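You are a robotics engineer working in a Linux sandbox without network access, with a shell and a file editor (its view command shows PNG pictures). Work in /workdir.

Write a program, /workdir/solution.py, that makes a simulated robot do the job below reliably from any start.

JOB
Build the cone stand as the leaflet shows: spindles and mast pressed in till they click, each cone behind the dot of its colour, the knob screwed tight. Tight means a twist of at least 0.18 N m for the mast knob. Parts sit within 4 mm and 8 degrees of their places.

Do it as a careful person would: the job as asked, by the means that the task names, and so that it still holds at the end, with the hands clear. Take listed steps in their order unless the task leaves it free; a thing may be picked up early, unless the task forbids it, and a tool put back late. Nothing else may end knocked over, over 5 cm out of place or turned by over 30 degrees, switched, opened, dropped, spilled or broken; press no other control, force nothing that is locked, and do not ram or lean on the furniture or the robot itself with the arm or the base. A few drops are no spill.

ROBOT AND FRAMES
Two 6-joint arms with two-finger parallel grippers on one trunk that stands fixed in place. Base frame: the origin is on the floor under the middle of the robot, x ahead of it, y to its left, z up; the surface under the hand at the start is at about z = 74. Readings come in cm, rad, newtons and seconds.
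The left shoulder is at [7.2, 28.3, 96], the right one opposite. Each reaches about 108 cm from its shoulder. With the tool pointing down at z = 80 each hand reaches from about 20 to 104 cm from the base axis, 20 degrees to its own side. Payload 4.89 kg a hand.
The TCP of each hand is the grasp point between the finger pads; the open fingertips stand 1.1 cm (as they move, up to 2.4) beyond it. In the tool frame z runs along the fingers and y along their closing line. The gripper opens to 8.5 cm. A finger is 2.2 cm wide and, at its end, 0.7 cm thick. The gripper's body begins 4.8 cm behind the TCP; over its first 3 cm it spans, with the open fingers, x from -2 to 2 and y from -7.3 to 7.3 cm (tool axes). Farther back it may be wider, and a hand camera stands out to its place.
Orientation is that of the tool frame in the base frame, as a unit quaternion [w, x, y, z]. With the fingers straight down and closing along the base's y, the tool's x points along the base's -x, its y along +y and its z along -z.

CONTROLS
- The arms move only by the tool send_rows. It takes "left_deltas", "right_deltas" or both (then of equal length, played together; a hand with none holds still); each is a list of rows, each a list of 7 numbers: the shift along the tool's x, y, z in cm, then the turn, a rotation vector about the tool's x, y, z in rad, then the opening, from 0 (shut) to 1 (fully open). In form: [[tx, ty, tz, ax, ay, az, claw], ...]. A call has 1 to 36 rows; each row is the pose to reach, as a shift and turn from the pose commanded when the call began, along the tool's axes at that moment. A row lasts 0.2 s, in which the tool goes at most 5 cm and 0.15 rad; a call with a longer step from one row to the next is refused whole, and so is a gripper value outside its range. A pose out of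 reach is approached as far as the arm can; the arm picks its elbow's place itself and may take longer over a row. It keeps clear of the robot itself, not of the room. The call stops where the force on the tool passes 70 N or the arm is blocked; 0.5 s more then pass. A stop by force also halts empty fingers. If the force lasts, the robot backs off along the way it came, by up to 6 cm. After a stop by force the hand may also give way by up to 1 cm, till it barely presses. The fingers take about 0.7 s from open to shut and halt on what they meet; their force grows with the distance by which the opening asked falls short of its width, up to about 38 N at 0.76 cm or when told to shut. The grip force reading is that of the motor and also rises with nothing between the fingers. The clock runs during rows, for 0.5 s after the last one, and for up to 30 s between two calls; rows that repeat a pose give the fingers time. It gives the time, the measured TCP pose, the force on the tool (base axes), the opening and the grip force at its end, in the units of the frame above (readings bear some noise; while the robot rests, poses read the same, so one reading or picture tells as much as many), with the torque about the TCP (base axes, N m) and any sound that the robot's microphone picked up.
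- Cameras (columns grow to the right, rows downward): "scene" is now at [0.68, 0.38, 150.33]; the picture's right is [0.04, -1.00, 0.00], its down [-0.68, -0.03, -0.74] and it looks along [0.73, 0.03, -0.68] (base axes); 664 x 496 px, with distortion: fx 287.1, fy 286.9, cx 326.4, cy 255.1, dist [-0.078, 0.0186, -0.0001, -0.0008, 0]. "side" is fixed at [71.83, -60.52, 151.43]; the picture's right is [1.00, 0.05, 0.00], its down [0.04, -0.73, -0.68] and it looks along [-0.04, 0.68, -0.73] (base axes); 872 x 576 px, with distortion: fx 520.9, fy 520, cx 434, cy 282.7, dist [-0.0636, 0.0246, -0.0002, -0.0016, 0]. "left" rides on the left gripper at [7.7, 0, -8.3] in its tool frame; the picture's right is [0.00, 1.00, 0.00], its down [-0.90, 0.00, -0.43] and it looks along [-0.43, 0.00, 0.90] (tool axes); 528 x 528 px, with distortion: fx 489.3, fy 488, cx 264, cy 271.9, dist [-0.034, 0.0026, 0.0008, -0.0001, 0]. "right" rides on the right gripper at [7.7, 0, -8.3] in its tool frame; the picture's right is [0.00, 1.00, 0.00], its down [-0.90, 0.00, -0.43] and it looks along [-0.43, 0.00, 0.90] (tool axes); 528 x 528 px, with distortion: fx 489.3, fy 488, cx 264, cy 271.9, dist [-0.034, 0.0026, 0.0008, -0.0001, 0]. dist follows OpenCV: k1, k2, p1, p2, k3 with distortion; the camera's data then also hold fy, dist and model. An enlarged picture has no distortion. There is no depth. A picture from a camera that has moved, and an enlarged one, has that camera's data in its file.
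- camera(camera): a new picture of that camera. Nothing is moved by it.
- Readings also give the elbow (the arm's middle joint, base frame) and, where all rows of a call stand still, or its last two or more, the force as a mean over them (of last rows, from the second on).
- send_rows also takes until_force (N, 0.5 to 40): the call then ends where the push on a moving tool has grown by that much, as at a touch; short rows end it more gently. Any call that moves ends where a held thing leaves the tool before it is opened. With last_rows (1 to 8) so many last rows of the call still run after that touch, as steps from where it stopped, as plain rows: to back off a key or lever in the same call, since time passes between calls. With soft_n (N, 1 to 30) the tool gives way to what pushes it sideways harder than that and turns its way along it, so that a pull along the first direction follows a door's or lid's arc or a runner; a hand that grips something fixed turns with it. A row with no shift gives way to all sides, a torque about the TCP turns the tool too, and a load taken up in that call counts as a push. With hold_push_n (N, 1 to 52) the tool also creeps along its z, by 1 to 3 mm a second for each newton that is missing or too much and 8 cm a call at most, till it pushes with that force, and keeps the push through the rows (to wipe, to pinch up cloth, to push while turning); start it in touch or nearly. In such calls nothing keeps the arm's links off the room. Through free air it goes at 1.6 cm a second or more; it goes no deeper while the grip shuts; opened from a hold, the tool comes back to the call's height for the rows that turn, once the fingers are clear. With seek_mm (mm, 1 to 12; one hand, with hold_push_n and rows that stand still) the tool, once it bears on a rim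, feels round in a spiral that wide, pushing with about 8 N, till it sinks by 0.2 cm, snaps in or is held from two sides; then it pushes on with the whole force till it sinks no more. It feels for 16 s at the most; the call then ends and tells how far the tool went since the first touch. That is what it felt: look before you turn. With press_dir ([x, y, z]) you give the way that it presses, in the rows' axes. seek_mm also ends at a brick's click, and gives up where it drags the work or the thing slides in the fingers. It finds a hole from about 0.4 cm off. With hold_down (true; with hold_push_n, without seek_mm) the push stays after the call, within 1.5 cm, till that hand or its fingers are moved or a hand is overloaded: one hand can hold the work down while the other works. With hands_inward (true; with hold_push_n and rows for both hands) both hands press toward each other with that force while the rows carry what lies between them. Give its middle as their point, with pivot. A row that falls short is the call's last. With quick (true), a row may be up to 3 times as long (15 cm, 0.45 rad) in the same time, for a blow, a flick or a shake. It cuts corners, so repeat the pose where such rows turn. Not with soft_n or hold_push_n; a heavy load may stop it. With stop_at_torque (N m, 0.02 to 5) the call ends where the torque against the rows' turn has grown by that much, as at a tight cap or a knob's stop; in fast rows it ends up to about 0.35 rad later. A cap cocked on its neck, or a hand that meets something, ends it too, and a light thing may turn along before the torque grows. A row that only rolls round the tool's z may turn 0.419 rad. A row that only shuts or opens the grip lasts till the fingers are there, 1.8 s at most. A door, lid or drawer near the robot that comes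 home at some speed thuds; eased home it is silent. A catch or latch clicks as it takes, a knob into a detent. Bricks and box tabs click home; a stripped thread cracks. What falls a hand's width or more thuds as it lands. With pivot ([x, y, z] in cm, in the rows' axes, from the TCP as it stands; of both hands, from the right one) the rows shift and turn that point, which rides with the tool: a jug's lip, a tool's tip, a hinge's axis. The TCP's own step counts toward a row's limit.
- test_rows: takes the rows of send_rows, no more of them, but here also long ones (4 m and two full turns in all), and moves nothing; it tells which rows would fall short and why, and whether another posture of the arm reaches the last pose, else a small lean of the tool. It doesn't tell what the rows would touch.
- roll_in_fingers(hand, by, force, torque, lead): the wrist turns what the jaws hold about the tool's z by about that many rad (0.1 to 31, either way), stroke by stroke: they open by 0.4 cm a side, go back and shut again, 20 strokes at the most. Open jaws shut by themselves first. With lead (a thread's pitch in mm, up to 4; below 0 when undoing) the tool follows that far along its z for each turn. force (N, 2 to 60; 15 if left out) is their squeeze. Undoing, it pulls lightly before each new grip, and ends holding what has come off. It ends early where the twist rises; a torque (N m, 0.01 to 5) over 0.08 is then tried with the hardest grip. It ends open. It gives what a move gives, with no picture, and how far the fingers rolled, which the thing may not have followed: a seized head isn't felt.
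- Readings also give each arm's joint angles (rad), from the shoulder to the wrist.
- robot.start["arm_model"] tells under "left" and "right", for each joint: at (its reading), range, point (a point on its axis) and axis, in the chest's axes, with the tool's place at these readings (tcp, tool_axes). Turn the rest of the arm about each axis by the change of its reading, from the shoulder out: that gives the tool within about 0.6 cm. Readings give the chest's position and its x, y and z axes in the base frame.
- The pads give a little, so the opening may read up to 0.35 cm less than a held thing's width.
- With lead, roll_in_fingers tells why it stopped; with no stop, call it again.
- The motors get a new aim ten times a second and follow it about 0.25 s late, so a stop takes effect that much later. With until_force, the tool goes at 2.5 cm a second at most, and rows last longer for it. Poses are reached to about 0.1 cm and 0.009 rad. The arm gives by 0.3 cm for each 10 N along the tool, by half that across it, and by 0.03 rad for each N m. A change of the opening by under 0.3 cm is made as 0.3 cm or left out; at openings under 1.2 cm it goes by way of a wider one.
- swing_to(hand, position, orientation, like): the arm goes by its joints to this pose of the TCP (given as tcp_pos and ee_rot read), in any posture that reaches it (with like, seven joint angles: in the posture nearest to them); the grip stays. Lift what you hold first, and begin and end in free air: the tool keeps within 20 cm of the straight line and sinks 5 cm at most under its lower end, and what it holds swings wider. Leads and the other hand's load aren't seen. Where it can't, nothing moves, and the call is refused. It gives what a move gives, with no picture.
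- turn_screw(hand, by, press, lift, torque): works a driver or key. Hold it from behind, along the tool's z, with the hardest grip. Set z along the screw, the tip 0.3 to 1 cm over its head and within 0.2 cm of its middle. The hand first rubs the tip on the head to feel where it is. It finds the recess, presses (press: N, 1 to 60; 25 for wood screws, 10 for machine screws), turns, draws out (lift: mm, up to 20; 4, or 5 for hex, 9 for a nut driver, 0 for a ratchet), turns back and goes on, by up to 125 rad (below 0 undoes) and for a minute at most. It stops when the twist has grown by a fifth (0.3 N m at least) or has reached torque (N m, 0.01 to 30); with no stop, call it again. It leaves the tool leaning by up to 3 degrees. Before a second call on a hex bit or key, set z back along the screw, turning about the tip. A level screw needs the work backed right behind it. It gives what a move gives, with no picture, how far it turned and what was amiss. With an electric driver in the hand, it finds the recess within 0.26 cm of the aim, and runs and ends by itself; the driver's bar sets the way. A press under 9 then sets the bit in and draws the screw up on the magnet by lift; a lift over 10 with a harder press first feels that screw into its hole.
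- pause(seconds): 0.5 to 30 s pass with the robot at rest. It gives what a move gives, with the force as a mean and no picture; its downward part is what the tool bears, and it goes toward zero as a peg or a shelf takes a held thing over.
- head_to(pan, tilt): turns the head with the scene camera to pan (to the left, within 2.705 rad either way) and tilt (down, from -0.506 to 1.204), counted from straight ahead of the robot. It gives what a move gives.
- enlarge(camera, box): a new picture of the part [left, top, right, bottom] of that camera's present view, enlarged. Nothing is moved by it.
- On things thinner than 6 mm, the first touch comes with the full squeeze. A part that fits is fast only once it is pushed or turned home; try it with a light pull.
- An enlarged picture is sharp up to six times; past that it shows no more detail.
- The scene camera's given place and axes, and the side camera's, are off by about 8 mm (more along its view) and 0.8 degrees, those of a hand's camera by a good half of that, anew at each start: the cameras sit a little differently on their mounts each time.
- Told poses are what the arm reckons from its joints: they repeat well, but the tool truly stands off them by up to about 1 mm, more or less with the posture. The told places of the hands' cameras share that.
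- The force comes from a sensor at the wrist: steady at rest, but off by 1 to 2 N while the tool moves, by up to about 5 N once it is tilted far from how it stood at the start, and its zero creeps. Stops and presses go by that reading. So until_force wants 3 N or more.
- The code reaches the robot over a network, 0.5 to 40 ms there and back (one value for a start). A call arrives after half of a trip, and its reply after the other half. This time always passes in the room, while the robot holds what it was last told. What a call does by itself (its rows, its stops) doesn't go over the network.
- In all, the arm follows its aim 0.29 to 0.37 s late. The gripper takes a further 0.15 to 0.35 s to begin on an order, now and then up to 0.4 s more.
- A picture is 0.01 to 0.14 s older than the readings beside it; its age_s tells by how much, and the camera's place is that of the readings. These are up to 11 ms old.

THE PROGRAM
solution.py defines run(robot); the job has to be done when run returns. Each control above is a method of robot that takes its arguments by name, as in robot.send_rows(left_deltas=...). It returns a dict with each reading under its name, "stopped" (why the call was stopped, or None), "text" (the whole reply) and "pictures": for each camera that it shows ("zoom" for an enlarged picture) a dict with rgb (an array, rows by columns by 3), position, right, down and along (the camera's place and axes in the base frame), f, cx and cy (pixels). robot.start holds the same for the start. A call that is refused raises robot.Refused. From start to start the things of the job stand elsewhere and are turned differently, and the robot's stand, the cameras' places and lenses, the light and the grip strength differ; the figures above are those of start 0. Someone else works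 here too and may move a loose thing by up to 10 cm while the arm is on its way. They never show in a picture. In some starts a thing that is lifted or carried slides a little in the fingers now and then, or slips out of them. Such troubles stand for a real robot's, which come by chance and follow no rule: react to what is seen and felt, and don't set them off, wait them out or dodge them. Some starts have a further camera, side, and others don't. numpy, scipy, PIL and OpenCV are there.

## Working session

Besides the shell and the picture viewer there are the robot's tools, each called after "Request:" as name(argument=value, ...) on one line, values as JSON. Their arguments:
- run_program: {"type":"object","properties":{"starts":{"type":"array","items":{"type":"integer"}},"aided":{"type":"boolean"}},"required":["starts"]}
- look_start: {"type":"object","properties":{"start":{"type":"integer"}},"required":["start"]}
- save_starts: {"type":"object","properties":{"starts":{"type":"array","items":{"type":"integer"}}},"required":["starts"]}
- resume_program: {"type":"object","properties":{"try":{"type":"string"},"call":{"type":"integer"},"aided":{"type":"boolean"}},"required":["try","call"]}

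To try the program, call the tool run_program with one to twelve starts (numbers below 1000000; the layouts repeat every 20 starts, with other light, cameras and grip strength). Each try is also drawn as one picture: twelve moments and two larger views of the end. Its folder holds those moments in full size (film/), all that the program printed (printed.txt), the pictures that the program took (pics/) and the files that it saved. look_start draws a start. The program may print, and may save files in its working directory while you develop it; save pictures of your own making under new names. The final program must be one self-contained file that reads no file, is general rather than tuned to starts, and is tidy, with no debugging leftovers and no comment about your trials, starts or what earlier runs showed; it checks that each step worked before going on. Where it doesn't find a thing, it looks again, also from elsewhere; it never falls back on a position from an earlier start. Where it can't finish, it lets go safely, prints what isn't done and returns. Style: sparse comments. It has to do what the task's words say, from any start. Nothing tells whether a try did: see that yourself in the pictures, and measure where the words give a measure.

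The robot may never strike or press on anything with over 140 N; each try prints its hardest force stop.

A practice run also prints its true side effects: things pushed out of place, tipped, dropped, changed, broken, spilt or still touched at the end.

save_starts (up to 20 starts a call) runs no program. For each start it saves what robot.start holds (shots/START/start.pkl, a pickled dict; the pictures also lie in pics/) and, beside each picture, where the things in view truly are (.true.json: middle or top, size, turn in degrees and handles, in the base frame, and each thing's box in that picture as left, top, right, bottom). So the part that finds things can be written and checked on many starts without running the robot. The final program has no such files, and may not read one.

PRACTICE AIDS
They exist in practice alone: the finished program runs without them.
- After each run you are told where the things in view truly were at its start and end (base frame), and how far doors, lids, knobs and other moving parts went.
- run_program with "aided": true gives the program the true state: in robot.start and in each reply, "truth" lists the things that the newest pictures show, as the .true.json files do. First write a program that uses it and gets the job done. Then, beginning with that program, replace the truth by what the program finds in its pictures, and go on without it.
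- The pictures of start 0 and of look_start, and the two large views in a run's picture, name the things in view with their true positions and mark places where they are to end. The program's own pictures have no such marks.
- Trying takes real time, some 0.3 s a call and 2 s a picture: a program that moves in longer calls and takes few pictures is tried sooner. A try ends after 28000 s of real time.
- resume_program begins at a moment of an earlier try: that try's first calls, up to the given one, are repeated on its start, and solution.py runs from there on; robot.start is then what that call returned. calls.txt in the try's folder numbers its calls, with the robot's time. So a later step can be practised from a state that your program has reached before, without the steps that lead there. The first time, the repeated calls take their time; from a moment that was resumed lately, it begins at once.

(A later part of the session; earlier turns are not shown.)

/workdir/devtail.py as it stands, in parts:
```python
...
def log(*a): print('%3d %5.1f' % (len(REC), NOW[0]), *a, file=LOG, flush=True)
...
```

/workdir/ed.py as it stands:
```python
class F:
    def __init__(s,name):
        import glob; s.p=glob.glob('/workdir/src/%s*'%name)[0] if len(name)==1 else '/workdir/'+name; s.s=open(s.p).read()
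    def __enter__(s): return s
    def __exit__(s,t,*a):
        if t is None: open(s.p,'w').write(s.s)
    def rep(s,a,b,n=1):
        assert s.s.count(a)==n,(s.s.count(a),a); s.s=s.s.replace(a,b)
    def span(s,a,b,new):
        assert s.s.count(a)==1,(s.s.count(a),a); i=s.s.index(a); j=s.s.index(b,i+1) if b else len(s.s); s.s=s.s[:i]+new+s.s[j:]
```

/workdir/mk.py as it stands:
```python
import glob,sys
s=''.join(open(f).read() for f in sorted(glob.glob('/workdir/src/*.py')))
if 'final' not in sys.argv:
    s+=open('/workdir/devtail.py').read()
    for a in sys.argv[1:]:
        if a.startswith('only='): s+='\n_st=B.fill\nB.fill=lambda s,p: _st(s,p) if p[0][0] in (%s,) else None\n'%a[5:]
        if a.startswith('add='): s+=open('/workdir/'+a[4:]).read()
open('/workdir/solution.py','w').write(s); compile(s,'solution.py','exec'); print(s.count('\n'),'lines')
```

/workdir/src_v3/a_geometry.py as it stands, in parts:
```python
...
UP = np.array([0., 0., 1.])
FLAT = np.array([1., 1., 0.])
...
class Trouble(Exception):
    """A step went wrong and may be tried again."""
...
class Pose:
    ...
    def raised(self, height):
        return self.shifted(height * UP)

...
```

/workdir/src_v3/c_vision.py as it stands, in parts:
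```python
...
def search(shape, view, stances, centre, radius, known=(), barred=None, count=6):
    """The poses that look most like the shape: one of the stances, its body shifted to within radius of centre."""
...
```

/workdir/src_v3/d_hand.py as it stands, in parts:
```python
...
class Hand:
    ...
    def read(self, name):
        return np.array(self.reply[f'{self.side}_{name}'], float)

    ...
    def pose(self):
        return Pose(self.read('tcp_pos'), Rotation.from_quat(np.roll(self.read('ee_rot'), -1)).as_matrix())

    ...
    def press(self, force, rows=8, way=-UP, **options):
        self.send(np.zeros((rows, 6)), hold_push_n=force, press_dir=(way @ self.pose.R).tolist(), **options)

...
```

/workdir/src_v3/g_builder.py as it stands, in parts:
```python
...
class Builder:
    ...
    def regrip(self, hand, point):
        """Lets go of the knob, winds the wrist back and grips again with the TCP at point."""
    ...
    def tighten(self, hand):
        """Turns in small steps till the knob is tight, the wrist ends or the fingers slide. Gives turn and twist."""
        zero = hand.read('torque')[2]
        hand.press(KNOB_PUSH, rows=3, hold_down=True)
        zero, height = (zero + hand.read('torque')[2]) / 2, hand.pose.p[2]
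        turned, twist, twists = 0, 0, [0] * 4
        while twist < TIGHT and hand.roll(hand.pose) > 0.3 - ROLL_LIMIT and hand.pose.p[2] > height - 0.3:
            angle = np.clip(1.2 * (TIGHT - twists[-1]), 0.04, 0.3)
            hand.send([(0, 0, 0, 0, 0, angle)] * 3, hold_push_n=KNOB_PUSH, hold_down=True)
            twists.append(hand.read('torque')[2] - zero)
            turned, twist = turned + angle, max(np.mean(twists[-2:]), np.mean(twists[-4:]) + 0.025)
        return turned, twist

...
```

View /workdir/runs/022_start0/film.png

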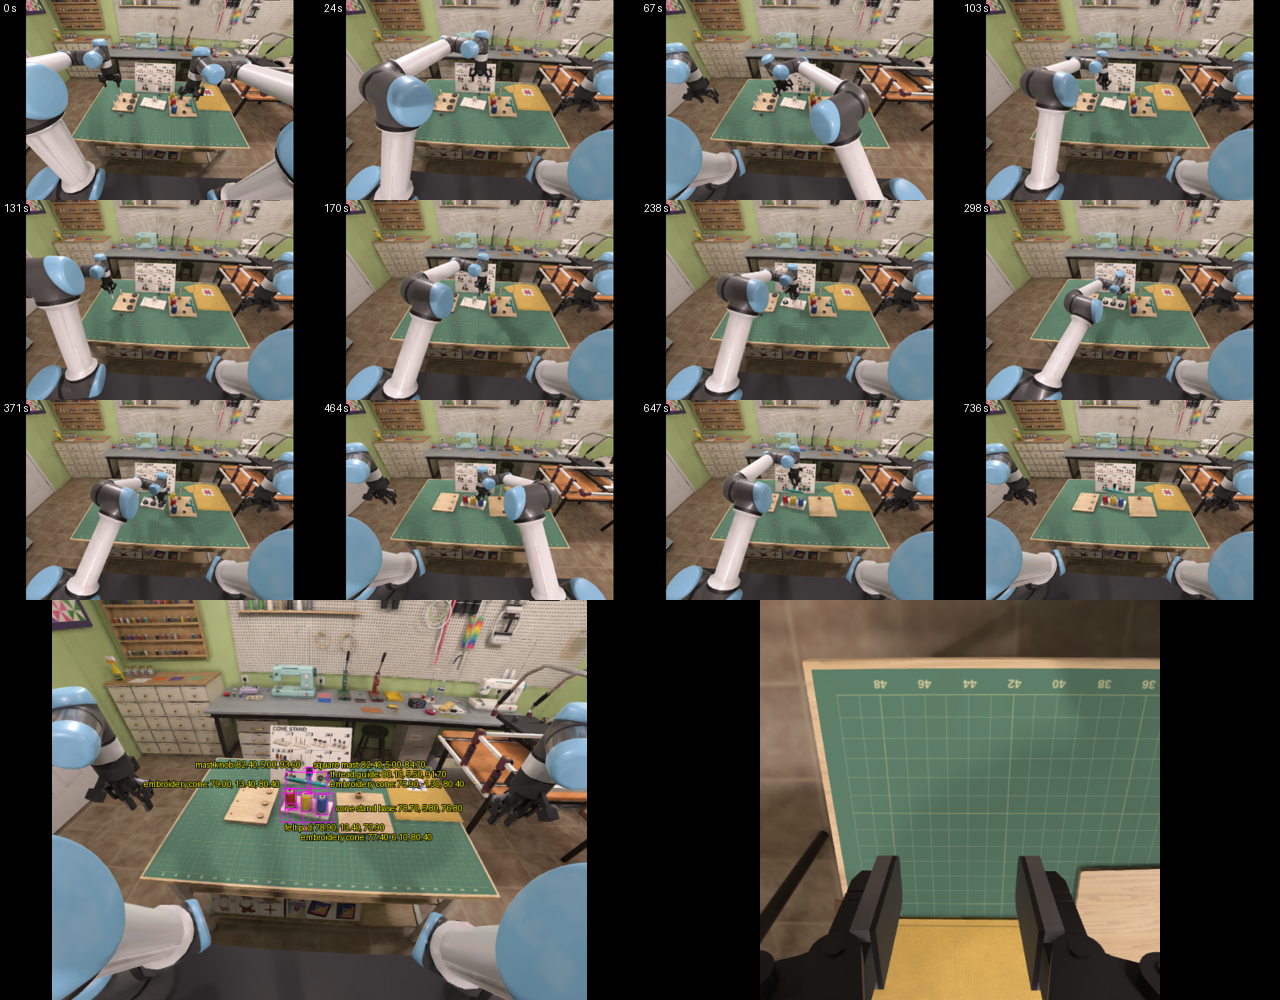

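```bash
cd /workdir && awk '$1>=296 && $1<=383' runs/022_start0/log.txt | sed -E 's/ +/ /g; s/-0\. /0 /g; s/hold_push_n/hp/; s/hold_down=True/hd/' | cut -c1-200 | awk 'NR<42 || NR>62'
```

```text
296 551.9 mv l 3 [ 0.13 0.03 0 0. 0. 0. 0.52] -> [ 68.85 -22.3 79.56] F [-0.4 -0.2 0.6] Tz 0.0 w 4.39
297 554.3 mv l 7 [0. 0. 1.86 0. 0. 0. 0.52] until_force=5 -> [ 68.84 -22.27 77.64] F [ 0.8 -0.7 0.1] Tz 0.01 w 4.39
298 555.6 mv l 1 [0. 0. 0. 0. 0. 0. 0.] -> [ 68.84 -22.27 77.64] F [ 0.7 -0.5 0.2] Tz 0.01 w 2.69
298 555.6 take hold [-0.02 0 2.84] ax[0 0. -1.] yaw180 w2.69 (0.2s)
299 557.5 mv l 6 [ 0.08 0 -13.75 0 0. 0 0. ] -> [ 68.78 -22.22 91.38] F [-0.3 -0.8 -0.4] Tz -0.01 w 2.69
300 562.8 mv l 23 [ 1.51 29.02 -6.9 0 0 -2.8 0. ] -> [81.99 3.65 98.28] F [-0.4 -0.6 -0.2] Tz 0.0 w 2.69
301 564.3 mv l 4 [-0.54 -1.31 -0.27 0 -0.01 -0.14 0. ] -> [82.62 4.93 98.51] F [-0.4 -0.2 -0.5] Tz -0.01 w 2.69
302 564.3 cam left 74
302 564.3 check_hold hold [-0.45 -0.03 3.37] ax[-0.01 0. -1. ] yaw-180 tight0.44 sunk0.46 any0.56 ERR[-0.32 0.34 -0.56] tilt0 yaw81.0 (0.1s)
302 564.3 track_base [78.73 5.74 73.94] ax[0 0. 1.] yaw-101 m[0.47] w[0.41] (0.9s)
303 566.6 mv l 3 [0.29 0.01 0.69 0. 0. 0. 0. ] -> [82.81 4.74 97.86] F [-0.2 -0.8 0.7] Tz 0.0 w 2.69
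304 569.5 mv l 11 [ 0. -0.01 1.44 0. 0. 0. 0. ] until_force=4 -> [82.79 4.71 96.52] F [-0.3 0.2 3.2] Tz 0.01 w 2.69
305 570.8 mv l 3 [0. 0. 0. 0. 0. 0. 0.] hp=4.5 -> [82.78 4.71 96.52] F [0.2 0.2 3.3] Tz 0.02 w 2.69
306 578.7 mv l 36 [-0.29 -0.45 0. 0. 0. 5.04 0. ] hp=4.5 -> [82.92 5.27 96.53] F [ 0. -0.6 4.6] Tz 0.01 w 2.69
307 580.4 mv l 5 [0. 0. 0. 0. 0. 0. 0.] hp=3.5 -> [82.9 5.29 97.49] F [ 0.2 -0.5 -0.2] Tz -0.02 w 2.69
307 580.4 is_fast False (0.0s)
307 580.4 insert False try0 left1.37 [] (0.0s)
308 581.7 mv l 3 [-0.01 0 -1.93 0 0. 0 0. ] -> [82.91 5.28 99.41] F [-0.6 0.5 0.2] Tz -0.02 w 2.69
309 587.0 mv l 23 [-0.19 0.3 -0.01 0. 0.01 -2.78 0. ] -> [82.94 4.89 99.45] F [-0.4 0.4 0. ] Tz -0.01 w 2.69
310 591.5 mv l 19 [ 0.09 -0.24 0.03 -0.01 0 -2.26 0. ] -> [82.86 4.67 99.4 ] F [-0.4 0.2 0.4] Tz -0.01 w 2.69
311 591.5 cam left 75
311 591.5 check_hold hold [-0.44 -0.03 3.37] ax[-0.01 0. -1. ] yaw-180 tight0.57 sunk0.58 any0.58 ERR[-0.08 0.1 0.34] tilt0 yaw81.0 (0.1s)
311 591.5 track_base [78.71 5.76 73.9 ] ax[0 0. 1.] yaw-101 m[0.45] w[0.41] (0.9s)
312 593.9 mv l 3 [-0.06 -0.01 1.62 0 0.01 0. 0. ] -> [82.74 4.74 97.82] F [-0.2 -0.1 0.9] Tz 0.0 w 2.69
313 596.8 mv l 11 [ 0. 0 1.44 0. 0. 0. 0. ] until_force=4 -> [82.76 4.71 96.56] F [-0.4 0. 4.6] Tz 0.01 w 2.69
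314 604.5 mv l 2 [0. 0. 0. 0. 0. 0. 0.] hp=5.5 seek_mm=3 -> [82.53 5. 96.24] F [-0.8 0.2 1.8] Tz -0.03 w 2.69 the left tool went since the first touch: [-0.24, 0.29, -0.3] stopped in row 2 (left hand)
315 605.8 mv l 3 [0. 0. 0. 0. 0. 0. 0.] hp=4.5 -> [82.54 5. 96.24] F [-3. 0.3 5. ] Tz -0.01 w 2.69
316 613.7 mv l 36 [-0.28 -0.45 0. 0. 0. 5.04 0. ] hp=4.5 -> [82.57 5.13 96.11] F [ -1.5 -10.4 2.7] Tz 0.03 w 2.69
317 615.4 mv l 5 [0. 0. 0. 0. 0. 0. 0.] hp=3.5 -> [82.58 5.13 96.11] F [-1.9 -9.7 -4.1] Tz 0.02 w 2.69
317 615.4 is_fast True (0.0s)
317 615.4 insert True try1 left0.04 [] (0.1s)
318 617.0 mv l 1 [0. 0. 0. 0. 0. 0. 0.46] -> [82.58 5.11 96.12] F [-0.3 -0.4 -0.2] Tz 0.0 w 3.96
319 617.9 mv l 1 [ 0. 0. -0.3 0. 0. 0. 0.46] -> [82.66 5.5 96.65] F [-0.3 -1.3 0.3] Tz -0.03 w 3.96
320 621.4 mv l 14 [ 0. 0. 0. 0. 0. -5.14 0.46] -> [82.63 5.49 96.62] F [ 0.1 -0.5 -0.1] Tz 0.0 w 3.96
321 622.7 mv l 3 [-0.05 0.77 0.35 0.01 0.01 0. 0.46] -> [82.16 4.95 96.23] F [0. 0.1 0.3] Tz 0.0 w 3.96
322 624.2 mv l 1 [0. 0. 0. 0. 0. 0. 0.] -> [82.29 5.1 96.26] F [2.9 3. 0.8] Tz -0.02 w 2.64
323 628.3 mv l 15 [0. 0. 0. 0. 0. 5.61 0. ] hp=5.5 -> [82.29 4.98 96.17] F [2.4 1.3 5.7] Tz 0.01 w 2.59
324 630.2 mv l 1 [0. 0. 0. 0. 0. 0. 0.46] -> [82.29 4.99 96.17] F [ 0.2 -0.6 0.8] Tz -0.01 w 3.91
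325 631.1 mv l 1 [ 0. 0. -0.3 0. 0. 0. 0.46] -> [82.16 4.91 96.14] F [ 0.5 -0.8 0.6] Tz 0.0 w 3.91
326 634.8 mv l 15 [ 0. 0. 0. 0. 0. -5.6 0.46] -> [82.18 4.91 96.14] F [ 0.6 -0.3 0.8] Tz -0.01 w 3.91
327 636.3 mv l 1 [0. 0. 0. 0. 0. 0. 0.] -> [82.3 5.08 96.2 ] F [3.4 3.3 1. ] Tz 0.01 w 2.64
349 686.4 mv l 3 [0. 0. 0. 0. 0. 0. 0.] hp=5.5 hd -> [82.26 5.1 95.93] F [5.3 3.7 5.3] Tz -0.04 w 2.69
350 687.7 mv l 3 [0. 0. 0. 0. 0. 0.29 0. ] hp=5.5 hd -> [82.3 5.14 95.92] F [5.8 4.4 5.4] Tz 0.03 w 2.69
351 689.0 mv l 3 [0. 0. 0. 0. 0. 0.22 0. ] hp=5.5 hd -> [82.34 5.16 95.89] F [7.2 5.1 4.5] Tz 0.03 w 2.69
352 690.2 mv l 3 [0. 0. 0. 0. 0. 0.22 0. ] hp=5.5 hd -> [82.37 5.17 95.89] F [7.1 5.7 5.7] Tz 0.01 w 2.69
353 691.5 mv l 3 [0. 0. 0. 0. 0. 0.25 0. ] hp=5.5 hd -> [82.42 5.17 95.9 ] F [7.3 5.5 4.8] Tz 0.03 w 2.69
354 692.8 mv l 3 [0. 0. 0. 0. 0. 0.22 0. ] hp=5.5 hd -> [82.43 5.16 95.89] F [10.9 4.3 7.1] Tz 0.04 w 2.69
355 694.1 mv l 3 [0. 0. 0. 0. 0. 0.21 0. ] hp=5.5 hd -> [82.45 5.14 95.89] F [10.6 4.8 3.3] Tz 0.02 w 2.69
356 695.4 mv l 3 [0. 0. 0. 0. 0. 0.23 0. ] hp=5.5 hd -> [82.51 5.11 95.86] F [9.1 5.2 6.5] Tz 0.0 w 2.69
357 696.7 mv l 3 [0. 0. 0. 0. 0. 0.26 0. ] hp=5.5 hd -> [82.51 5.1 95.87] F [11.6 3.7 6. ] Tz 0.02 w 2.69
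358 698.0 mv l 3 [0. 0. 0. 0. 0. 0.23 0. ] hp=5.5 hd -> [82.51 5.07 95.87] F [11.5 3.1 5.8] Tz 0.01 w 2.69
359 699.2 mv l 3 [0. 0. 0. 0. 0. 0.25 0. ] hp=5.5 hd -> [82.48 5.04 95.88] F [11.3 1. 6.2] Tz -0.01 w 2.69
360 700.5 mv l 3 [0. 0. 0. 0. 0. 0.27 0. ] hp=5.5 hd -> [82.45 5.01 95.89] F [11.3 0. 5.8] Tz 0.0 w 2.69
361 701.8 mv l 3 [0. 0. 0. 0. 0. 0.26 0. ] hp=5.5 hd -> [82.43 4.96 95.89] F [10.8 1. 5.6] Tz 0.0 w 2.69
362 703.1 mv l 3 [0. 0. 0. 0. 0. 0.26 0. ] hp=5.5 hd -> [82.44 4.93 95.88] F [11.1 -0.8 5.1] Tz 0.0 w 2.69
363 704.4 mv l 3 [0. 0. 0. 0. 0. 0.26 0. ] hp=5.5 hd -> [82.38 4.89 95.89] F [10.3 -1.3 5.9] Tz -0.01 w 2.69
364 705.7 mv l 3 [0. 0. 0. 0. 0. 0.27 0. ] hp=5.5 hd -> [82.37 4.87 95.87] F [10.7 -0.8 6.6] Tz 0.0 w 2.69
365 707.0 mv l 3 [0. 0. 0. 0. 0. 0.26 0. ] hp=5.5 hd -> [82.39 4.84 95.83] F [ 9.4 -1.6 6.2] Tz 0.01 w 2.69
366 708.2 mv l 3 [0. 0. 0. 0. 0. 0.25 0. ] hp=5.5 hd -> [82.35 4.86 95.84] F [ 9.5 -0.8 4.8] Tz -0.01 w 2.69
367 709.5 mv l 3 [0. 0. 0. 0. 0. 0.27 0. ] hp=5.5 hd -> [82.31 4.86 95.84] F [ 9.4 -0.9 4.6] Tz 0.0 w 2.69
368 710.8 mv l 3 [0. 0. 0. 0. 0. 0.26 0. ] hp=5.5 hd -> [82.29 4.88 95.83] F [ 6. -1.1 5.3] Tz 0.02 w 2.69
369 712.1 mv l 3 [0. 0. 0. 0. 0. 0.23 0. ] hp=5.5 hd -> [82.27 4.9 95.83] F [ 6.6 -1.1 6.5] Tz 0.09 w 2.69
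370 713.4 mv l 3 [0. 0. 0. 0. 0. 0.15 0. ] hp=5.5 hd -> [82.23 4.9 95.82] F [ 4.9 -0.6 7.2] Tz 0.11 w 2.69
371 714.7 mv l 3 [0. 0. 0. 0. 0. 0.13 0. ] hp=5.5 hd -> [82.14 4.86 95.8 ] F [ 0.2 -0.1 7. ] Tz 0.08 w 2.59
372 716.0 mv l 3 [0. 0. 0. 0. 0. 0.16 0. ] hp=5.5 hd -> [82.14 4.89 95.78] F [-0.3 0.8 4.7] Tz 0.21 w 2.59
372 716.0 tighten (np.float64(5.4), np.float64(0.1725)) (0.1s)
373 717.2 mv l 1 [0. 0. 0. 0. 0. 0. 0.46] -> [82.11 4.91 95.49] F [-0.1 -0.4 0.5] Tz -0.01 w 3.89
374 718.1 mv l 1 [ 0. 0. -0.3 0. 0. 0. 0.46] -> [82.1 4.91 95.8 ] F [ 0.4 -0.1 -0.2] Tz -0.01 w 3.89
375 721.8 mv l 15 [ 0. 0. 0. 0. 0. -5.39 0.46] -> [82.11 4.9 95.79] F [0.1 0. 0.8] Tz -0.03 w 3.91
376 723.1 mv l 1 [0. 0. 0. 0. 0. 0. 0.] -> [82.27 5.09 95.83] F [3.3 3.9 0.9] Tz -0.03 w 2.64
377 724.4 mv l 3 [0. 0. 0. 0. 0. 0. 0.] hp=5.5 hd -> [82.26 5.09 95.83] F [4.8 4.1 5.4] Tz -0.04 w 2.64
378 725.7 mv l 3 [0. 0. 0. 0. 0. 0.29 0. ] hp=5.5 hd -> [82.24 5.17 95.81] F [4.3 6.6 4.5] Tz 0.26 w 2.59
379 727.0 mv l 3 [0. 0. 0. 0. 0. 0.04 0. ] hp=5.5 hd -> [82.26 5.17 95.8 ] F [4.2 5.9 4.3] Tz 0.3 w 2.59
379 727.0 tighten (np.float64(0.32799999999999996), np.float64(0.315)) (0.0s)
380 728.2 mv l 1 [0. 0. 0. 0. 0. 0. 0.52] -> [82.06 4.87 95.5 ] F [-0.1 -0.5 0.5] Tz 0.01 w 4.39
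381 729.7 mv l 4 [-0.02 0.01 -6. 0. 0. 0. 0.52] -> [ 82.05 4.88 101.5 ] F [ 0.3 -0.2 0.1] Tz -0.02 w 4.39
381 729.7 screw ok (0.3s)
382 729.7 cam left 76
382 729.7 track_base [78.68 5.78 74.02] ax[0 0. 1.] yaw-102 m[0.42] w[0.32] (1.1s)
382 729.7 sits True m[0.47] w[0.45] off[-0.04 0.04 -0.1 ] (1.1s)
382 729.7 finish ==== DONE knob (1.1s)
383 735.6 mv l 20 [-59.87 7.48 -7.45 0. 0. 2.17 0.52] -> [ 41.93 49.88 108.86] F [-0.5 -0.4 0.9] Tz -0.01 w 4.39
383 735.6 real 1340 cpu 34
```

```bash
cd /workdir && for r in runs/01[78]* runs/020* runs/022*; do echo == $r; grep -E 'take hold|check_hold hold|plan ' $r/log.txt | sed -E 's/ +/ /g; s/-0\. /0 /g; s/\[ /[/g' | awk '/plan/{n=$4" "$5} /take hold/{t=$5" "$6" "$7} /check_hold/{ if (match($0,/tight[0-9.]+ sunk[0-9.]+ any[0-9.]+/)) {s=substr($0,RSTART,RLENGTH); split(s,a,/[a-z ]+/); if (a[4]>a[2]+0.04||a[3]>a[2]+0.04||a[2]<0.42) {match($0,/ERR[^]]*]/); print $1,n,t,"->",$5,$6,$7,s,substr($0,RSTART,RLENGTH)}}}'; done
```

```text
== runs/017_start11
== runs/017_start16
== runs/018_start11
== runs/018_start16
51 spindle left [-0.04 0 8.07] -> [-0.03 0.02 8.07] tight0.47 sunk0.51 any0.55 ERR[0.1 0. 0.02]
70 spindle left [-0.02 0 8.12] -> [-0.01 0.05 8.12] tight0.45 sunk0.45 any0.50 ERR[0.01 0.14 0 ]
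91 spindle left [0.05 0. 8.13] -> [0.06 0.04 8.18] tight0.40 sunk0.42 any0.49 ERR[0.02 0.04 0.07]
125 felt pad [0.01 0. 1.86] -> [-0.03 0.08 1.89] tight0.48 sunk0.50 any0.53 ERR[0.09 0.02 0.07]
161 felt pad [-0.05 0. 1.83] -> [0.08 0.07 2.18] tight0.39 sunk0.45 any0.46 ERR[0.09 0.17 0.24]
365 knob right [0. 0 2.87] -> [-0.01 -0.01 2.87] tight0.43 sunk0.44 any0.51 ERR[-0.05 0.06 0.08]
== runs/020_start10
60 spindle left [-0.06 0. 8.1 -> [-0.02 -0.04 8.15] tight0.54 sunk0.58 any0.63 ERR[-0.03 -0.09 -0.03]
155 spindle right [-0.04 0 8.14] -> [-0.17 -0.02 8.22] tight0.63 sunk0.68 any0.72 ERR[0.07 -0.13 0.04]
205 felt pad [0.01 0 1.75] -> [-0.01 -0.08 1.78] tight0.46 sunk0.52 any0.57 ERR[-0.12 0.01 0.1 ]
270 felt pad [-0.05 0. 1.81] -> [-0.08 -0.06 1.83] tight0.43 sunk0.49 any0.51 ERR[-0.07 0.03 -0.02]
288 felt pad [-0.02 0. 2.19] -> [-0.02 -0.09 2.19] tight0.36 sunk0.36 any0.41 ERR[0.05 -0.11 0.07]
395 cone holder [0.03 0. 3.09] -> [0 -0.04 3.19] tight0.73 sunk0.81 any0.84 ERR[-0.09 0.16 0.21]
452 yellow cone [-0.01 0 7.75] -> [-0.01 0 7.75] tight0.07 sunk0.10 any0.10 ERR[-0.1 -0.07 10.82]
1017 knob right [0.5 0. 2.75] -> [0.4 -0.05 2.74] tight0.33 sunk0.52 any0.62 ERR[0.05 -0.05 0.01]
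1035 knob left [0. 0 3.1] -> [-0.08 -0.08 2.99] tight0.32 sunk0.35 any0.36 ERR[-0.1 0.21 -0.29]
1043 knob left [0. 0 3.1] -> [-0.16 -0.09 2.86] tight0.38 sunk0.39 any0.40 ERR[-0.1 0.23 -0.38]
1054 knob left [0. 0 3.1] -> [-0.16 -0.08 2.86] tight0.41 sunk0.41 any0.41 ERR[-0.1 0.23 -0.36]
1064 knob left [0. 0 3.1] -> [-0.16 -0.08 2.85] tight0.41 sunk0.42 any0.42 ERR[0.01 0.2 -0.3 ]
== runs/020_start6
51 spindle left [0.05 0 8.09] -> [0.06 0.07 8.04] tight0.42 sunk0.49 any0.51 ERR[0.09 0.1 -0.11]
69 spindle left [0.05 0. 8.12] -> [0.06 0.07 8.09] tight0.33 sunk0.33 any0.35 ERR[0.14 0.05 -0.12]
111 spindle right [-0.01 0 8.12] -> [-0.24 0.02 8.48] tight0.62 sunk0.67 any0.77 ERR[0.12 0.04 -0.13]
134 felt pad [-0.01 0. 1.87] -> [0.01 0.09 2.36] tight0.22 sunk0.49 any0.49 ERR[0.08 0.08 0.07]
241 felt pad [0.09 0 1.83] -> [0.14 0.09 1.94] tight0.38 sunk0.60 any0.60 ERR[0.12 -0.04 -0.11]
399 blue cone [2.47 0. 4.6 -> [2.4 -0.08 4.55] tight0.46 sunk0.53 any0.54 ERR[-0.12 -0.09 0.06]
== runs/022_start0
51 spindle left [0.01 0 8.12] -> [0.02 -0.03 8.09] tight0.49 sunk0.51 any0.58 ERR[0.06 -0.05 -0.02]
70 spindle left [-0.05 0. 8.07] -> [-0.03 -0.05 8.1 tight0.40 sunk0.44 any0.48 ERR[0.04 -0.07 -0.04]
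91 spindle left [-0.11 0 8.09] -> [-0.09 -0.01 8.11] tight0.52 sunk0.55 any0.60 ERR[-0.07 -0.01 -0.07]
111 felt pad [0.05 0. 1.58] -> [0.02 -0.04 1.6 tight0.41 sunk0.41 any0.46 ERR[0.05 -0.09 0.01]
129 felt pad [0.1 0 1.56] -> [0.08 -0.03 1.59] tight0.44 sunk0.44 any0.50 ERR[-0.02 0.02 0.05]
282 thread guide [0.13 0 2.76] -> [0.1 -0.06 2.76] tight0.44 sunk0.52 any0.52 ERR[0.09 -0.03 0.01]
302 knob left [-0.02 0 2.84] -> [-0.45 -0.03 3.37] tight0.44 sunk0.46 any0.56 ERR[-0.32 0.34 -0.56]
== runs/022_start5
50 spindle left [0.02 0. 8.13] -> [0.01 -0.04 8.14] tight0.55 sunk0.56 any0.64 ERR[-0.2 -0.08 0.11]
90 spindle left [0.98 0 8.12] -> [0.96 -0.05 8.15] tight0.51 sunk0.52 any0.60 ERR[-0.19 0.01 0.13]
110 felt pad [0.02 0 1.52] -> [-0.04 -0.08 1.54] tight0.34 sunk0.33 any0.45 ERR[-0.16 0. 0.09]
129 felt pad [-0.04 0 1.5 -> [-0.08 -0.04 1.53] tight0.42 sunk0.41 any0.47 ERR[0.03 -0.04 0.02]
148 felt pad [0.16 0. 1.52] -> [0.12 0 1.53] tight0.44 sunk0.44 any0.53 ERR[0. 0.01 0.01]
290 thread guide [-0.02 0 2.74] -> [-0.01 -0.01 2.8 tight0.38 sunk0.51 any0.52 ERR[-0.01 -0.01 0.04]
```

```bash
cd /workdir && cat > t_x.py <<'E'
import re,glob,numpy as np
np.set_printoptions(precision=2,suppress=True)
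for r in ['018_start16','020_start6','020_start10','022_start0','022_start5']:
    L=open(f'runs/{r}/log.txt').read().split('\n'); 
    i=[k for k,l in enumerate(L) if 'plan knob' in l]
    if not i: continue
    j=[k for k,l in enumerate(L) if k>i[0] and 'insert True' in l]
    if not j: continue
    j=j[0]; tb=[l for l in L[:j] if 'track_base [' in l][-1]
    v=lambda s: np.array(list(map(float,s.split())))
    p=v(re.search(r'track_base \[([^]]*)\]',tb)[1]); yaw=np.radians(float(re.search(r'yaw(-?\d+)',tb)[1])); print(r,'goal',p[:2]+3.9*np.array([-np.sin(yaw),np.cos(yaw)]))
    n=0
    for l in L[j-2:]:
        m=re.search(r'mv \w (\d+) \[([^]]*)\].*-> \[([^]]*)\] F \[([^]]*)\]',l)
        if m and n<16: n+=1; print('   ',m[1],v(m[2])[5:],v(m[3]),v(m[4]))
E
python3 t_x.py
```

```text
018_start16 goal [69.15  1.04]
    5 [0. 0.] [69.03  0.94 96.28] [-0.1  3.1 -4.6]
    1 [0.   0.46] [69.04  0.96 96.28] [0.6 0.4 0.2]
    1 [0.   0.46] [69.04  0.9  96.69] [ 0.3 -0.1 -0.1]
    14 [-5.21  0.46] [69.04  0.87 96.72] [1.  0.2 0.3]
    3 [0.   0.46] [69.04  0.99 96.41] [0.9 0.2 0.4]
    1 [0. 0.] [69.04  0.98 96.43] [ 1.  -0.2  0.7]
    15 [5.6 0. ] [69.06  1.   96.32] [ 0.2 -0.3  4.1]
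    1 [0.   0.46] [69.08  0.98 96.06] [ 0.4 -0.3  0.5]
    1 [0.   0.46] [69.07  1.   96.4 ] [0.  0.  0.1]
    15 [-5.6   0.46] [69.06  1.01 96.41] [ 0.7 -0.7  0.4]
    3 [0.   0.46] [69.04  0.9  96.3 ] [ 0.2 -0.5  0.1]
    1 [0. 0.] [69.04  0.94 96.32] [ 0.4  1.7 -0.3]
    15 [5.6 0. ] [69.07  0.97 96.21] [-0.3  0.   4. ]
    1 [0.   0.46] [69.06  0.97 96.21] [ 0.4 -0.2 -0.2]
    1 [0.   0.46] [69.07  0.97 96.32] [ 0.5 -0.4 -0.4]
    15 [-5.6   0.46] [69.08  0.97 96.29] [0.9 0.  0.6]
020_start10 goal [67.76 -1.04]
    3 [0. 0.] [67.78 -1.26 87.71] [-2.  -0.5 -0.1]
    36 [5.04 0.  ] [67.91 -1.   83.49] [-2.   0.1  1.9]
    1 [0.   0.46] [67.91 -1.01 83.47] [-1.5  0.   0.3]
    1 [0.   0.46] [67.92 -1.01 83.79] [-1.6 -0.3  0.1]
    14 [-5.12  0.46] [67.93 -1.01 83.74] [-1.9 -1.   0.5]
    6 [0.   0.46] [67.73 -0.9  96.47] [-1.8 -0.6  0.1]
    1 [0. 0.] [67.73 -0.91 96.47] [-1.8 -0.5  0.1]
    1 [0.   0.18] [67.73 -0.91 96.47] [-1.9 -0.6  0. ]
    5 [0.   0.18] [ 67.77  -0.99 106.45] [-1.5 -0.7 -0.1]
    1 [0.  0.7] [ 41.91 -49.98 108.94] [-1.4 -0.5 -0.4]
    23 [2.71 1.  ] [ 60.41   7.15 108.81] [-1.4 -0.6  0.4]
    4 [0.26 1.  ] [ 59.72   7.97 109.01] [-1.4 -0.3  0.5]
    11 [-1.2  1. ] [ 59.73 -10.03 109.  ] [-2.2  0.2 -0.3]
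    11 [1.2 1. ] [ 47.93   8.97 108.89] [-1.2 -0.5  0.3]
    11 [-1.19  1.  ] [ 47.99  -8.99 109.07] [-1.9 -0.4  0.5]
    12 [0.89 0.31] [69.25  3.28 88.07] [-1.8 -0.3  0.4]
022_start0 goal [82.54  5.02]
    5 [0. 0.] [82.58  5.13 96.11] [-1.9 -9.7 -4.1]
    1 [0.   0.46] [82.58  5.11 96.12] [-0.3 -0.4 -0.2]
    1 [0.   0.46] [82.66  5.5  96.65] [-0.3 -1.3  0.3]
    14 [-5.14  0.46] [82.63  5.49 96.62] [ 0.1 -0.5 -0.1]
    3 [0.   0.46] [82.16  4.95 96.23] [0.  0.1 0.3]
    1 [0. 0.] [82.29  5.1  96.26] [2.9 3.  0.8]
    15 [5.61 0.  ] [82.29  4.98 96.17] [2.4 1.3 5.7]
    1 [0.   0.46] [82.29  4.99 96.17] [ 0.2 -0.6  0.8]
    1 [0.   0.46] [82.16  4.91 96.14] [ 0.5 -0.8  0.6]
    15 [-5.6   0.46] [82.18  4.91 96.14] [ 0.6 -0.3  0.8]
    1 [0. 0.] [82.3   5.08 96.2 ] [3.4 3.3 1. ]
    15 [5.6 0. ] [82.27  4.99 96.09] [1.7 1.9 4.5]
    1 [0.   0.46] [82.27  4.99 96.09] [ 0.3  0.  -0.1]
    1 [0.   0.46] [82.18  4.9  96.1 ] [ 0.  -0.1  0.2]
    15 [-5.6   0.46] [82.17  4.9  96.07] [ 0.5 -0.2  1. ]
    1 [0. 0.] [82.31  5.08 96.11] [3.  3.6 1.1]
022_start5 goal [ 81.22 -14.6 ]
    5 [0. 0.] [ 81.17 -14.57  96.22] [-0.2  0.7 -3.8]
    1 [0.   0.46] [ 81.15 -14.57  96.32] [-0.1  0.6  0.1]
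    1 [0.   0.46] [ 81.16 -14.62  96.66] [-0.4  0.2 -0.1]
    14 [-5.09  0.46] [ 81.16 -14.66  96.69] [-0.2  0.3 -0.3]
    3 [0.   0.46] [ 81.17 -14.49  96.37] [0.3 0.2 0.4]
    1 [0. 0.] [ 81.14 -14.57  96.39] [-0.4 -2.1  0.7]
    15 [5.6 0. ] [ 81.17 -14.53  96.28] [-0.7 -1.5  5.4]
    1 [0.   0.46] [ 81.16 -14.52  96.28] [0.  0.2 0.1]
    1 [0.   0.46] [ 81.17 -14.53  96.28] [-0.1  0.3  0.2]
    15 [-5.6   0.46] [ 81.16 -14.49  96.3 ] [-0.1  0.2  0.1]
    1 [0. 0.] [ 81.15 -14.57  96.35] [-1.1 -2.9  0.7]
    15 [5.6 0. ] [ 81.15 -14.56  96.22] [-1.3 -3.6  5.6]
    1 [0.   0.46] [ 81.14 -14.57  96.22] [ 0.  -0.1  0.2]
    1 [0.   0.46] [ 81.15 -14.47  96.32] [-0.2  0.1  0.2]
    15 [-5.6   0.46] [ 81.12 -14.48  96.27] [0.  0.  0.2]
    3 [0.   0.46] [ 81.24 -14.63  96.24] [-0.1  0.2  0.5]
```

```bash
cd /workdir && python3 - <<'E'
from ed import F
with F('g') as f:
    f.rep("""        for sighting, gain in (sunk, 0.08), (anyhow, 0.12):
            best = sighting if sighting.match > best.match + gain else best
""","""        best = sunk if sunk.match > best.match + 0.08 else best
        best = anyhow if anyhow.match > max(best.match + 0.12, 1.4 * best.match) else best
""")
    f.rep('''winds the wrist back and grips again with the TCP at point."""''','''winds the wrist back and grips again at point. Gives how far the knob drew the hand."""''')
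    f.rep("""            raise Trouble('the knob is not on the mast')
""","""            raise Trouble('the knob is not on the mast')
        closing = hand.pose.R[:, 1]
        return (hand.pose.p - point) @ closing * closing
""")
    f.rep("        centre = (hand.pose @ hand.hold).p * FLAT + (goal @ hand.grip.pose).raised(0.15).p * UP\n",
          "        centre = ((hand.pose @ hand.hold).p + goal.p) / 2 * FLAT + (goal @ hand.grip.pose).raised(0.15).p * UP\n")
    f.rep("            self.regrip(hand, centre + max","            centre += self.regrip(hand, centre + max")
E
python3 mk.py
```

```text
1725 lines
```

Request:
run_program(starts=[12,14,15,17], aided=true)

```text
start 12: the program ran to its end; ended at 725 s after 382 calls; force stops 0; side effects: none; picture: runs/023_start12/film.png
truly, at the start (base frame, cm): cone stand base middle [67.3, -12.0, 76.8], turned -86.0 degrees; felt pad middle [60.5, 6.5, 76.8], turned -90.0 degrees; cone holder middle [51.9, 4.9, 75.5], turned -152.0 degrees; felt pad middle [69.0, 6.5, 76.8], turned -90.0 degrees; cone holder middle [69.0, 14.5, 77.2], turned -90.0 degrees; felt pad middle [77.5, 6.5, 76.8], turned -90.0 degrees; cone holder middle [78.6, -0.1, 75.5], turned 153.0 degrees; embroidery cone middle [67.1, -31.7, 79.0], turned -87.0 degrees; embroidery cone middle [75.9, -31.3, 79.0], turned -87.0 degrees; embroidery cone middle [58.4, -32.1, 79.0], turned -87.0 degrees; thread guide middle [67.9, -47.4, 75.9], turned 3.0 degrees; spindle middle [60.5, 20.3, 78.6], turned -90.0 degrees; spindle middle [69.0, 20.3, 78.6], turned -90.0 degrees; spindle middle [77.5, 20.3, 78.6], turned -90.0 degrees; square mast middle [77.5, -38.6, 83.8], turned -87.0 degrees; mast knob middle [58.1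, -39.8, 75.6], turned 178.0 degrees
truly, at the end (base frame, cm): cone stand base middle [67.3, -12.0, 76.8], turned -86.0 degrees; felt pad middle [65.9, -12.1, 75.9], turned -101.0 degrees; cone holder middle [65.9, -12.1, 77.7], turned -147.0 degrees; felt pad middle [65.4, -4.6, 75.9], turned -131.0 degrees; cone holder middle [66.4, -19.5, 77.7], turned -130.0 degrees; felt pad middle [66.5, -19.6, 75.9], turned -56.0 degrees; cone holder middle [65.4, -4.6, 77.7], turned 141.0 degrees; embroidery cone middle [65.3, -4.5, 80.4], turned -10.0 degrees; embroidery cone middle [65.9, -12.0, 80.4], turned 7.0 degrees; embroidery cone middle [66.4, -19.4, 80.4], turned -23.0 degrees; thread guide middle [68.7, -11.8, 91.7], turned -87.0 degrees; spindle middle [65.9, -12.1, 78.5], turned -101.0 degrees; spindle middle [65.4, -4.6, 78.5], turned -116.0 degrees; spindle middle [66.4, -19.6, 78.5], turned -131.0 degrees; square mast middle [71.1, -11.7, 84.7], turned -86.0 degrees; mast knob middle [71.1, -11.7, 93.6], turned -24.0 degrees
407 examine the red cone is not where it was

start 14: the program ran to its end; ended at 635 s after 360 calls; force stops 0; side effects: none; picture: runs/023_start14/film.png
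truly, at the start (base frame, cm): cone stand base middle [71.9, -6.7, 76.8], turned -93.0 degrees; felt pad middle [66.9, 12.6, 76.8], turned -94.0 degrees; cone holder middle [58.7, 3.1, 75.5], turned 172.0 degrees; felt pad middle [75.4, 12.0, 76.8], turned -94.0 degrees; cone holder middle [75.9, 20.0, 77.2], turned -94.0 degrees; felt pad middle [83.9, 11.5, 76.8], turned -94.0 degrees; cone holder middle [56.3, 13.8, 75.5], turned -30.0 degrees; embroidery cone middle [71.7, -26.4, 79.0], turned -90.0 degrees; embroidery cone middle [80.5, -26.4, 79.0], turned -90.0 degrees; embroidery cone middle [62.9, -26.4, 79.0], turned -90.0 degrees; thread guide middle [71.8, -42.1, 75.9], turned 0.0 degrees; spindle middle [67.8, 26.3, 78.6], turned -94.0 degrees; spindle middle [76.3, 25.8, 78.6], turned -94.0 degrees; spindle middle [84.8, 25.3, 78.6], turned -94.0 degrees; square mast middle [81.7, -33.7, 83.8], turned -90.0 degrees; mast knob middle [60.8, -35.5, 75.6], turned -90.0 degrees
truly, at the end (base frame, cm): cone stand base middle [71.9, -6.7, 76.8], turned -93.0 degrees; felt pad middle [70.5, -6.6, 75.9], turned -110.0 degrees; cone holder middle [70.9, 0.8, 77.7], turned 139.0 degrees; felt pad middle [70.9, 0.8, 75.9], turned -140.0 degrees; cone holder middle [70.1, -14.1, 77.7], turned -156.0 degrees; felt pad middle [70.1, -14.1, 75.9], turned -155.0 degrees; cone holder middle [70.5, -6.6, 77.7], turned -49.0 degrees; embroidery cone middle [70.9, 0.9, 80.4], turned -48.0 degrees; embroidery cone middle [70.5, -6.5, 80.4], turned -3.0 degrees; embroidery cone middle [70.2, -14.0, 80.4], turned -33.0 degrees; thread guide middle [73.3, -6.8, 91.7], turned -94.0 degrees; spindle middle [70.5, -6.7, 78.5], turned -127.0 degrees; spindle middle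 [70.9, 0.8, 78.5], turned -113.0 degrees; spindle middle [70.1, -14.1, 78.5], turned -127.0 degrees; square mast middle [75.7, -6.9, 84.7], turned -93.0 degrees; mast knob middle [75.7, -6.9, 93.6], turned 59.0 degrees

start 15: the program crashed; ended at 1503 s after 765 calls; force stops 0; side effects: none; picture: runs/023_start15/film.png
truly, at the start (base frame, cm): cone stand base middle [67.7, 7.0, 76.8], turned -60.0 degrees; felt pad middle [60.5, 26.5, 76.8], turned -90.0 degrees; cone holder middle [84.4, 41.5, 75.5], turned 78.0 degrees; felt pad middle [69.0, 26.5, 76.8], turned -90.0 degrees; cone holder middle [69.0, 34.5, 77.2], turned -90.0 degrees; felt pad middle [77.5, 26.5, 76.8], turned -90.0 degrees; cone holder middle [52.7, 30.0, 75.5], turned 20.0 degrees; embroidery cone middle [69.1, -12.3, 79.0], turned -87.0 degrees; embroidery cone middle [76.8, -12.9, 79.0], turned 165.0 degrees; embroidery cone middle [60.3, -12.7, 79.0], turned -87.0 degrees; thread guide middle [69.8, -27.9, 75.9], turned 3.0 degrees; spindle middle [60.5, 40.3, 78.6], turned -90.0 degrees; spindle middle [69.0, 40.3, 78.6], turned -90.0 degrees; spindle middle [77.5, 40.3, 78.6], turned -90.0 degrees; square mast middle [79.4, -19.1, 83.8], turned -87.0 degrees; mast knob middle [60.6, -22.0, 75.6], turned -87.0 degrees
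truly, at the end (base frame, cm): cone stand base middle [67.7, 7.0, 76.8], turned -60.0 degrees; felt pad middle [62.8, 12.8, 75.9], turned -106.0 degrees; cone holder middle [70.3, -0.3, 77.7], turned 36.0 degrees; felt pad middle [61.6, 6.9, 75.9], turned -106.0 degrees; cone holder middle [66.5, 6.3, 77.2], turned -90.0 degrees; felt pad middle [70.2, -0.3, 75.9], turned -89.0 degrees; cone holder middle [62.8, 12.7, 77.7], turned 8.0 degrees; embroidery cone middle [62.8, 12.8, 80.4], turned -28.0 degrees; embroidery cone middle [66.8, 6.2, 80.2], turned -119.0 degrees; embroidery cone middle [60.3, -12.7, 79.0], turned -87.0 degrees; thread guide middle [69.8, -27.9, 75.9], turned 3.0 degrees; spindle middle [62.8, 12.8, 78.5], turned -119.0 degrees; spindle middle [66.5, 6.3, 78.5], turned -120.0 degrees; spindle middle [70.2, -0.2, 78.5], turned -135.0 degrees; square mast middle [79.4, -19.1, 83.8], turned -87.0 degrees; mast knob middle [60.6, -22.0, 75.6], turned -87.0 degrees
 cone does not sit in its place
1492 finish the yellow cone does not sit in its place
Traceback (most recent call last):
  File "solution.py", line 1721, in run
    try: _run(Spy(robot))
         ~~~~^^^^^^^^^^^^
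  File "solution.py", line 1640, in run
    builder.build()
    ~~~~~~~~~~~~~^^
  File "solution.py", line 1632, in build
    self.fill([(kind, Pose((*hole, z))) for kind, hole in zip(kinds, HOLES)])
    ~~~~~~~~~^^^^^^^^^^^^^^^^^^^^^^^^^^^^^^^^^^^^^^^^^^^^^^^^^^^^^^^^^^^^^^^^
  File "solution.py", line 1609, in fill
    self.advance(places)
    ~~~~~~~~~~~~^^^^^^^^
  File "solution.py", line 1675, in g
    try: r = f(self, *a, **k)
             ~^^^^^^^^^^^^^^^
  File "solution.py", line 1592, in advance
    if self.put_in(part, seat, direct) or self.move_aside(part, ways):
       ~~~~~~~~~~~^^^^^^^^^^^^^^^^^^^^
  File "solution.py", line 1561, in put_in
    self.finish(part, seat)
    ~~~~~~~~~~~^^^^^^^^^^^^
  File "solution.py", line 1675, in g
    try: r = f(self, *a, **k)
             ~^^^^^^^^^^^^^^^
  File "solution.py", line 1476, in finish
    if not (hand and self.sits(hand, part, seat)) and not self.sits(self.push_home(part), part, seat):
                                                                    ~~~~~~~~~~~~~~^^^^^^
  File "solution.py", line 1675, in g
    try: r = f(self, *a, **k)
             ~^^^^^^^^^^^^^^^
  File "solution.py", line 1458, in push_home
    hand.settle(tool.raised(kind.entry + 1.5))
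    ~~~~~~~~~~~^^^^^^^^^^^^^^^^^^^^^^^^^^^^^^^
  File "solution.py", line 764, in settle
    self.follow([self.pose.shifted(error)] * 3)
    ~~~~~~~~~~~^^^^^^^^^^^^^^^^^^^^^^^^^^^^^^^^
  File "solution.py", line 746, in follow
    return self.send([np.r_[step.p, rotvec(step.R)] for step in steps], **options)
           ~~~~~~~~~^^^^^^^^^^^^^^^^^^^^^^^^^^^^^^^^^^^^^^^^^^^^^^^^^^^^^^^^^^^^^^
  File "solution.py", line 735, in send
    self.reply = self.robot.send_rows(**{f'{self.side}_deltas': rows.tolist()}, **options)
                 ~~~~~~~~~~~~~~~~~~~~^^^^^^^^^^^^^^^^^^^^^^^^^^^^^^^^^^^^^^^^^^^^^^^^^^^^^
  File "solution.py", line 1663, in call
    if NOW[0] > globals().get('CAP', 1500): raise SystemError('time cap')
                                            ^^^^^^^^^^^^^^^^^^^^^^^^^^^^^
SystemError: time cap

start 17: the program ran to its end; ended at 885 s after 455 calls; force stops 0; side effects: none; picture: runs/023_start17/film.png
truly, at the start (base frame, cm): cone stand base middle [74.6, -3.0, 76.8], turned -95.0 degrees; felt pad middle [65.5, 16.0, 76.8], turned -88.0 degrees; cone holder middle [90.5, 23.6, 75.5], turned 146.0 degrees; felt pad middle [73.9, 16.3, 76.8], turned -88.0 degrees; cone holder middle [73.7, 24.3, 77.2], turned -88.0 degrees; felt pad middle [82.4, 16.5, 76.8], turned -88.0 degrees; cone holder middle [63.1, 0.7, 75.5], turned 124.0 degrees; embroidery cone middle [72.7, -23.6, 79.0], turned -90.0 degrees; embroidery cone middle [81.5, -23.6, 79.0], turned -90.0 degrees; embroidery cone middle [62.5, -23.6, 79.0], turned -94.0 degrees; thread guide middle [72.7, -39.3, 75.9], turned 0.0 degrees; spindle middle [65.0, 29.8, 78.6], turned -88.0 degrees; spindle middle [73.5, 30.1, 78.6], turned -88.0 degrees; spindle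 middle [82.0, 30.3, 78.6], turned -88.0 degrees; square mast middle [82.7, -30.9, 83.8], turned -90.0 degrees; mast knob middle [63.7, -32.9, 75.6], turned -90.0 degrees
truly, at the end (base frame, cm): cone stand base middle [74.7, -2.9, 76.8], turned -94.0 degrees; felt pad middle [73.3, -2.8, 75.9], turned -49.0 degrees; cone holder middle [72.7, -10.3, 77.7], turned 155.0 degrees; felt pad middle [73.9, 4.6, 75.9], turned -139.0 degrees; cone holder middle [73.3, -2.8, 77.7], turned -107.0 degrees; felt pad middle [72.7, -10.3, 75.9], turned -154.0 degrees; cone holder middle [73.9, 4.7, 77.7], turned 109.0 degrees; embroidery cone middle [74.0, 4.6, 80.4], turned -64.0 degrees; embroidery cone middle [73.4, -2.8, 80.4], turned -4.0 degrees; embroidery cone middle [72.8, -10.2, 80.4], turned -38.0 degrees; thread guide middle [76.1, -3.0, 91.7], turned -96.0 degrees; spindle middle [73.3, -2.8, 78.5], turned -107.0 degrees; spindle middle [73.9, 4.6, 78.5], turned -107.0 degrees; spindle middle [72.7, -10.3, 78.5], turned -128.0 degrees; square mast middle [78.5, -3.2, 84.7], turned -94.0 degrees; mast knob middle [78.5, -3.2, 93.6], turned 58.0 degrees
238 finish the spindle does not sit in its place
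485 examine the cone holder is not where it was
```

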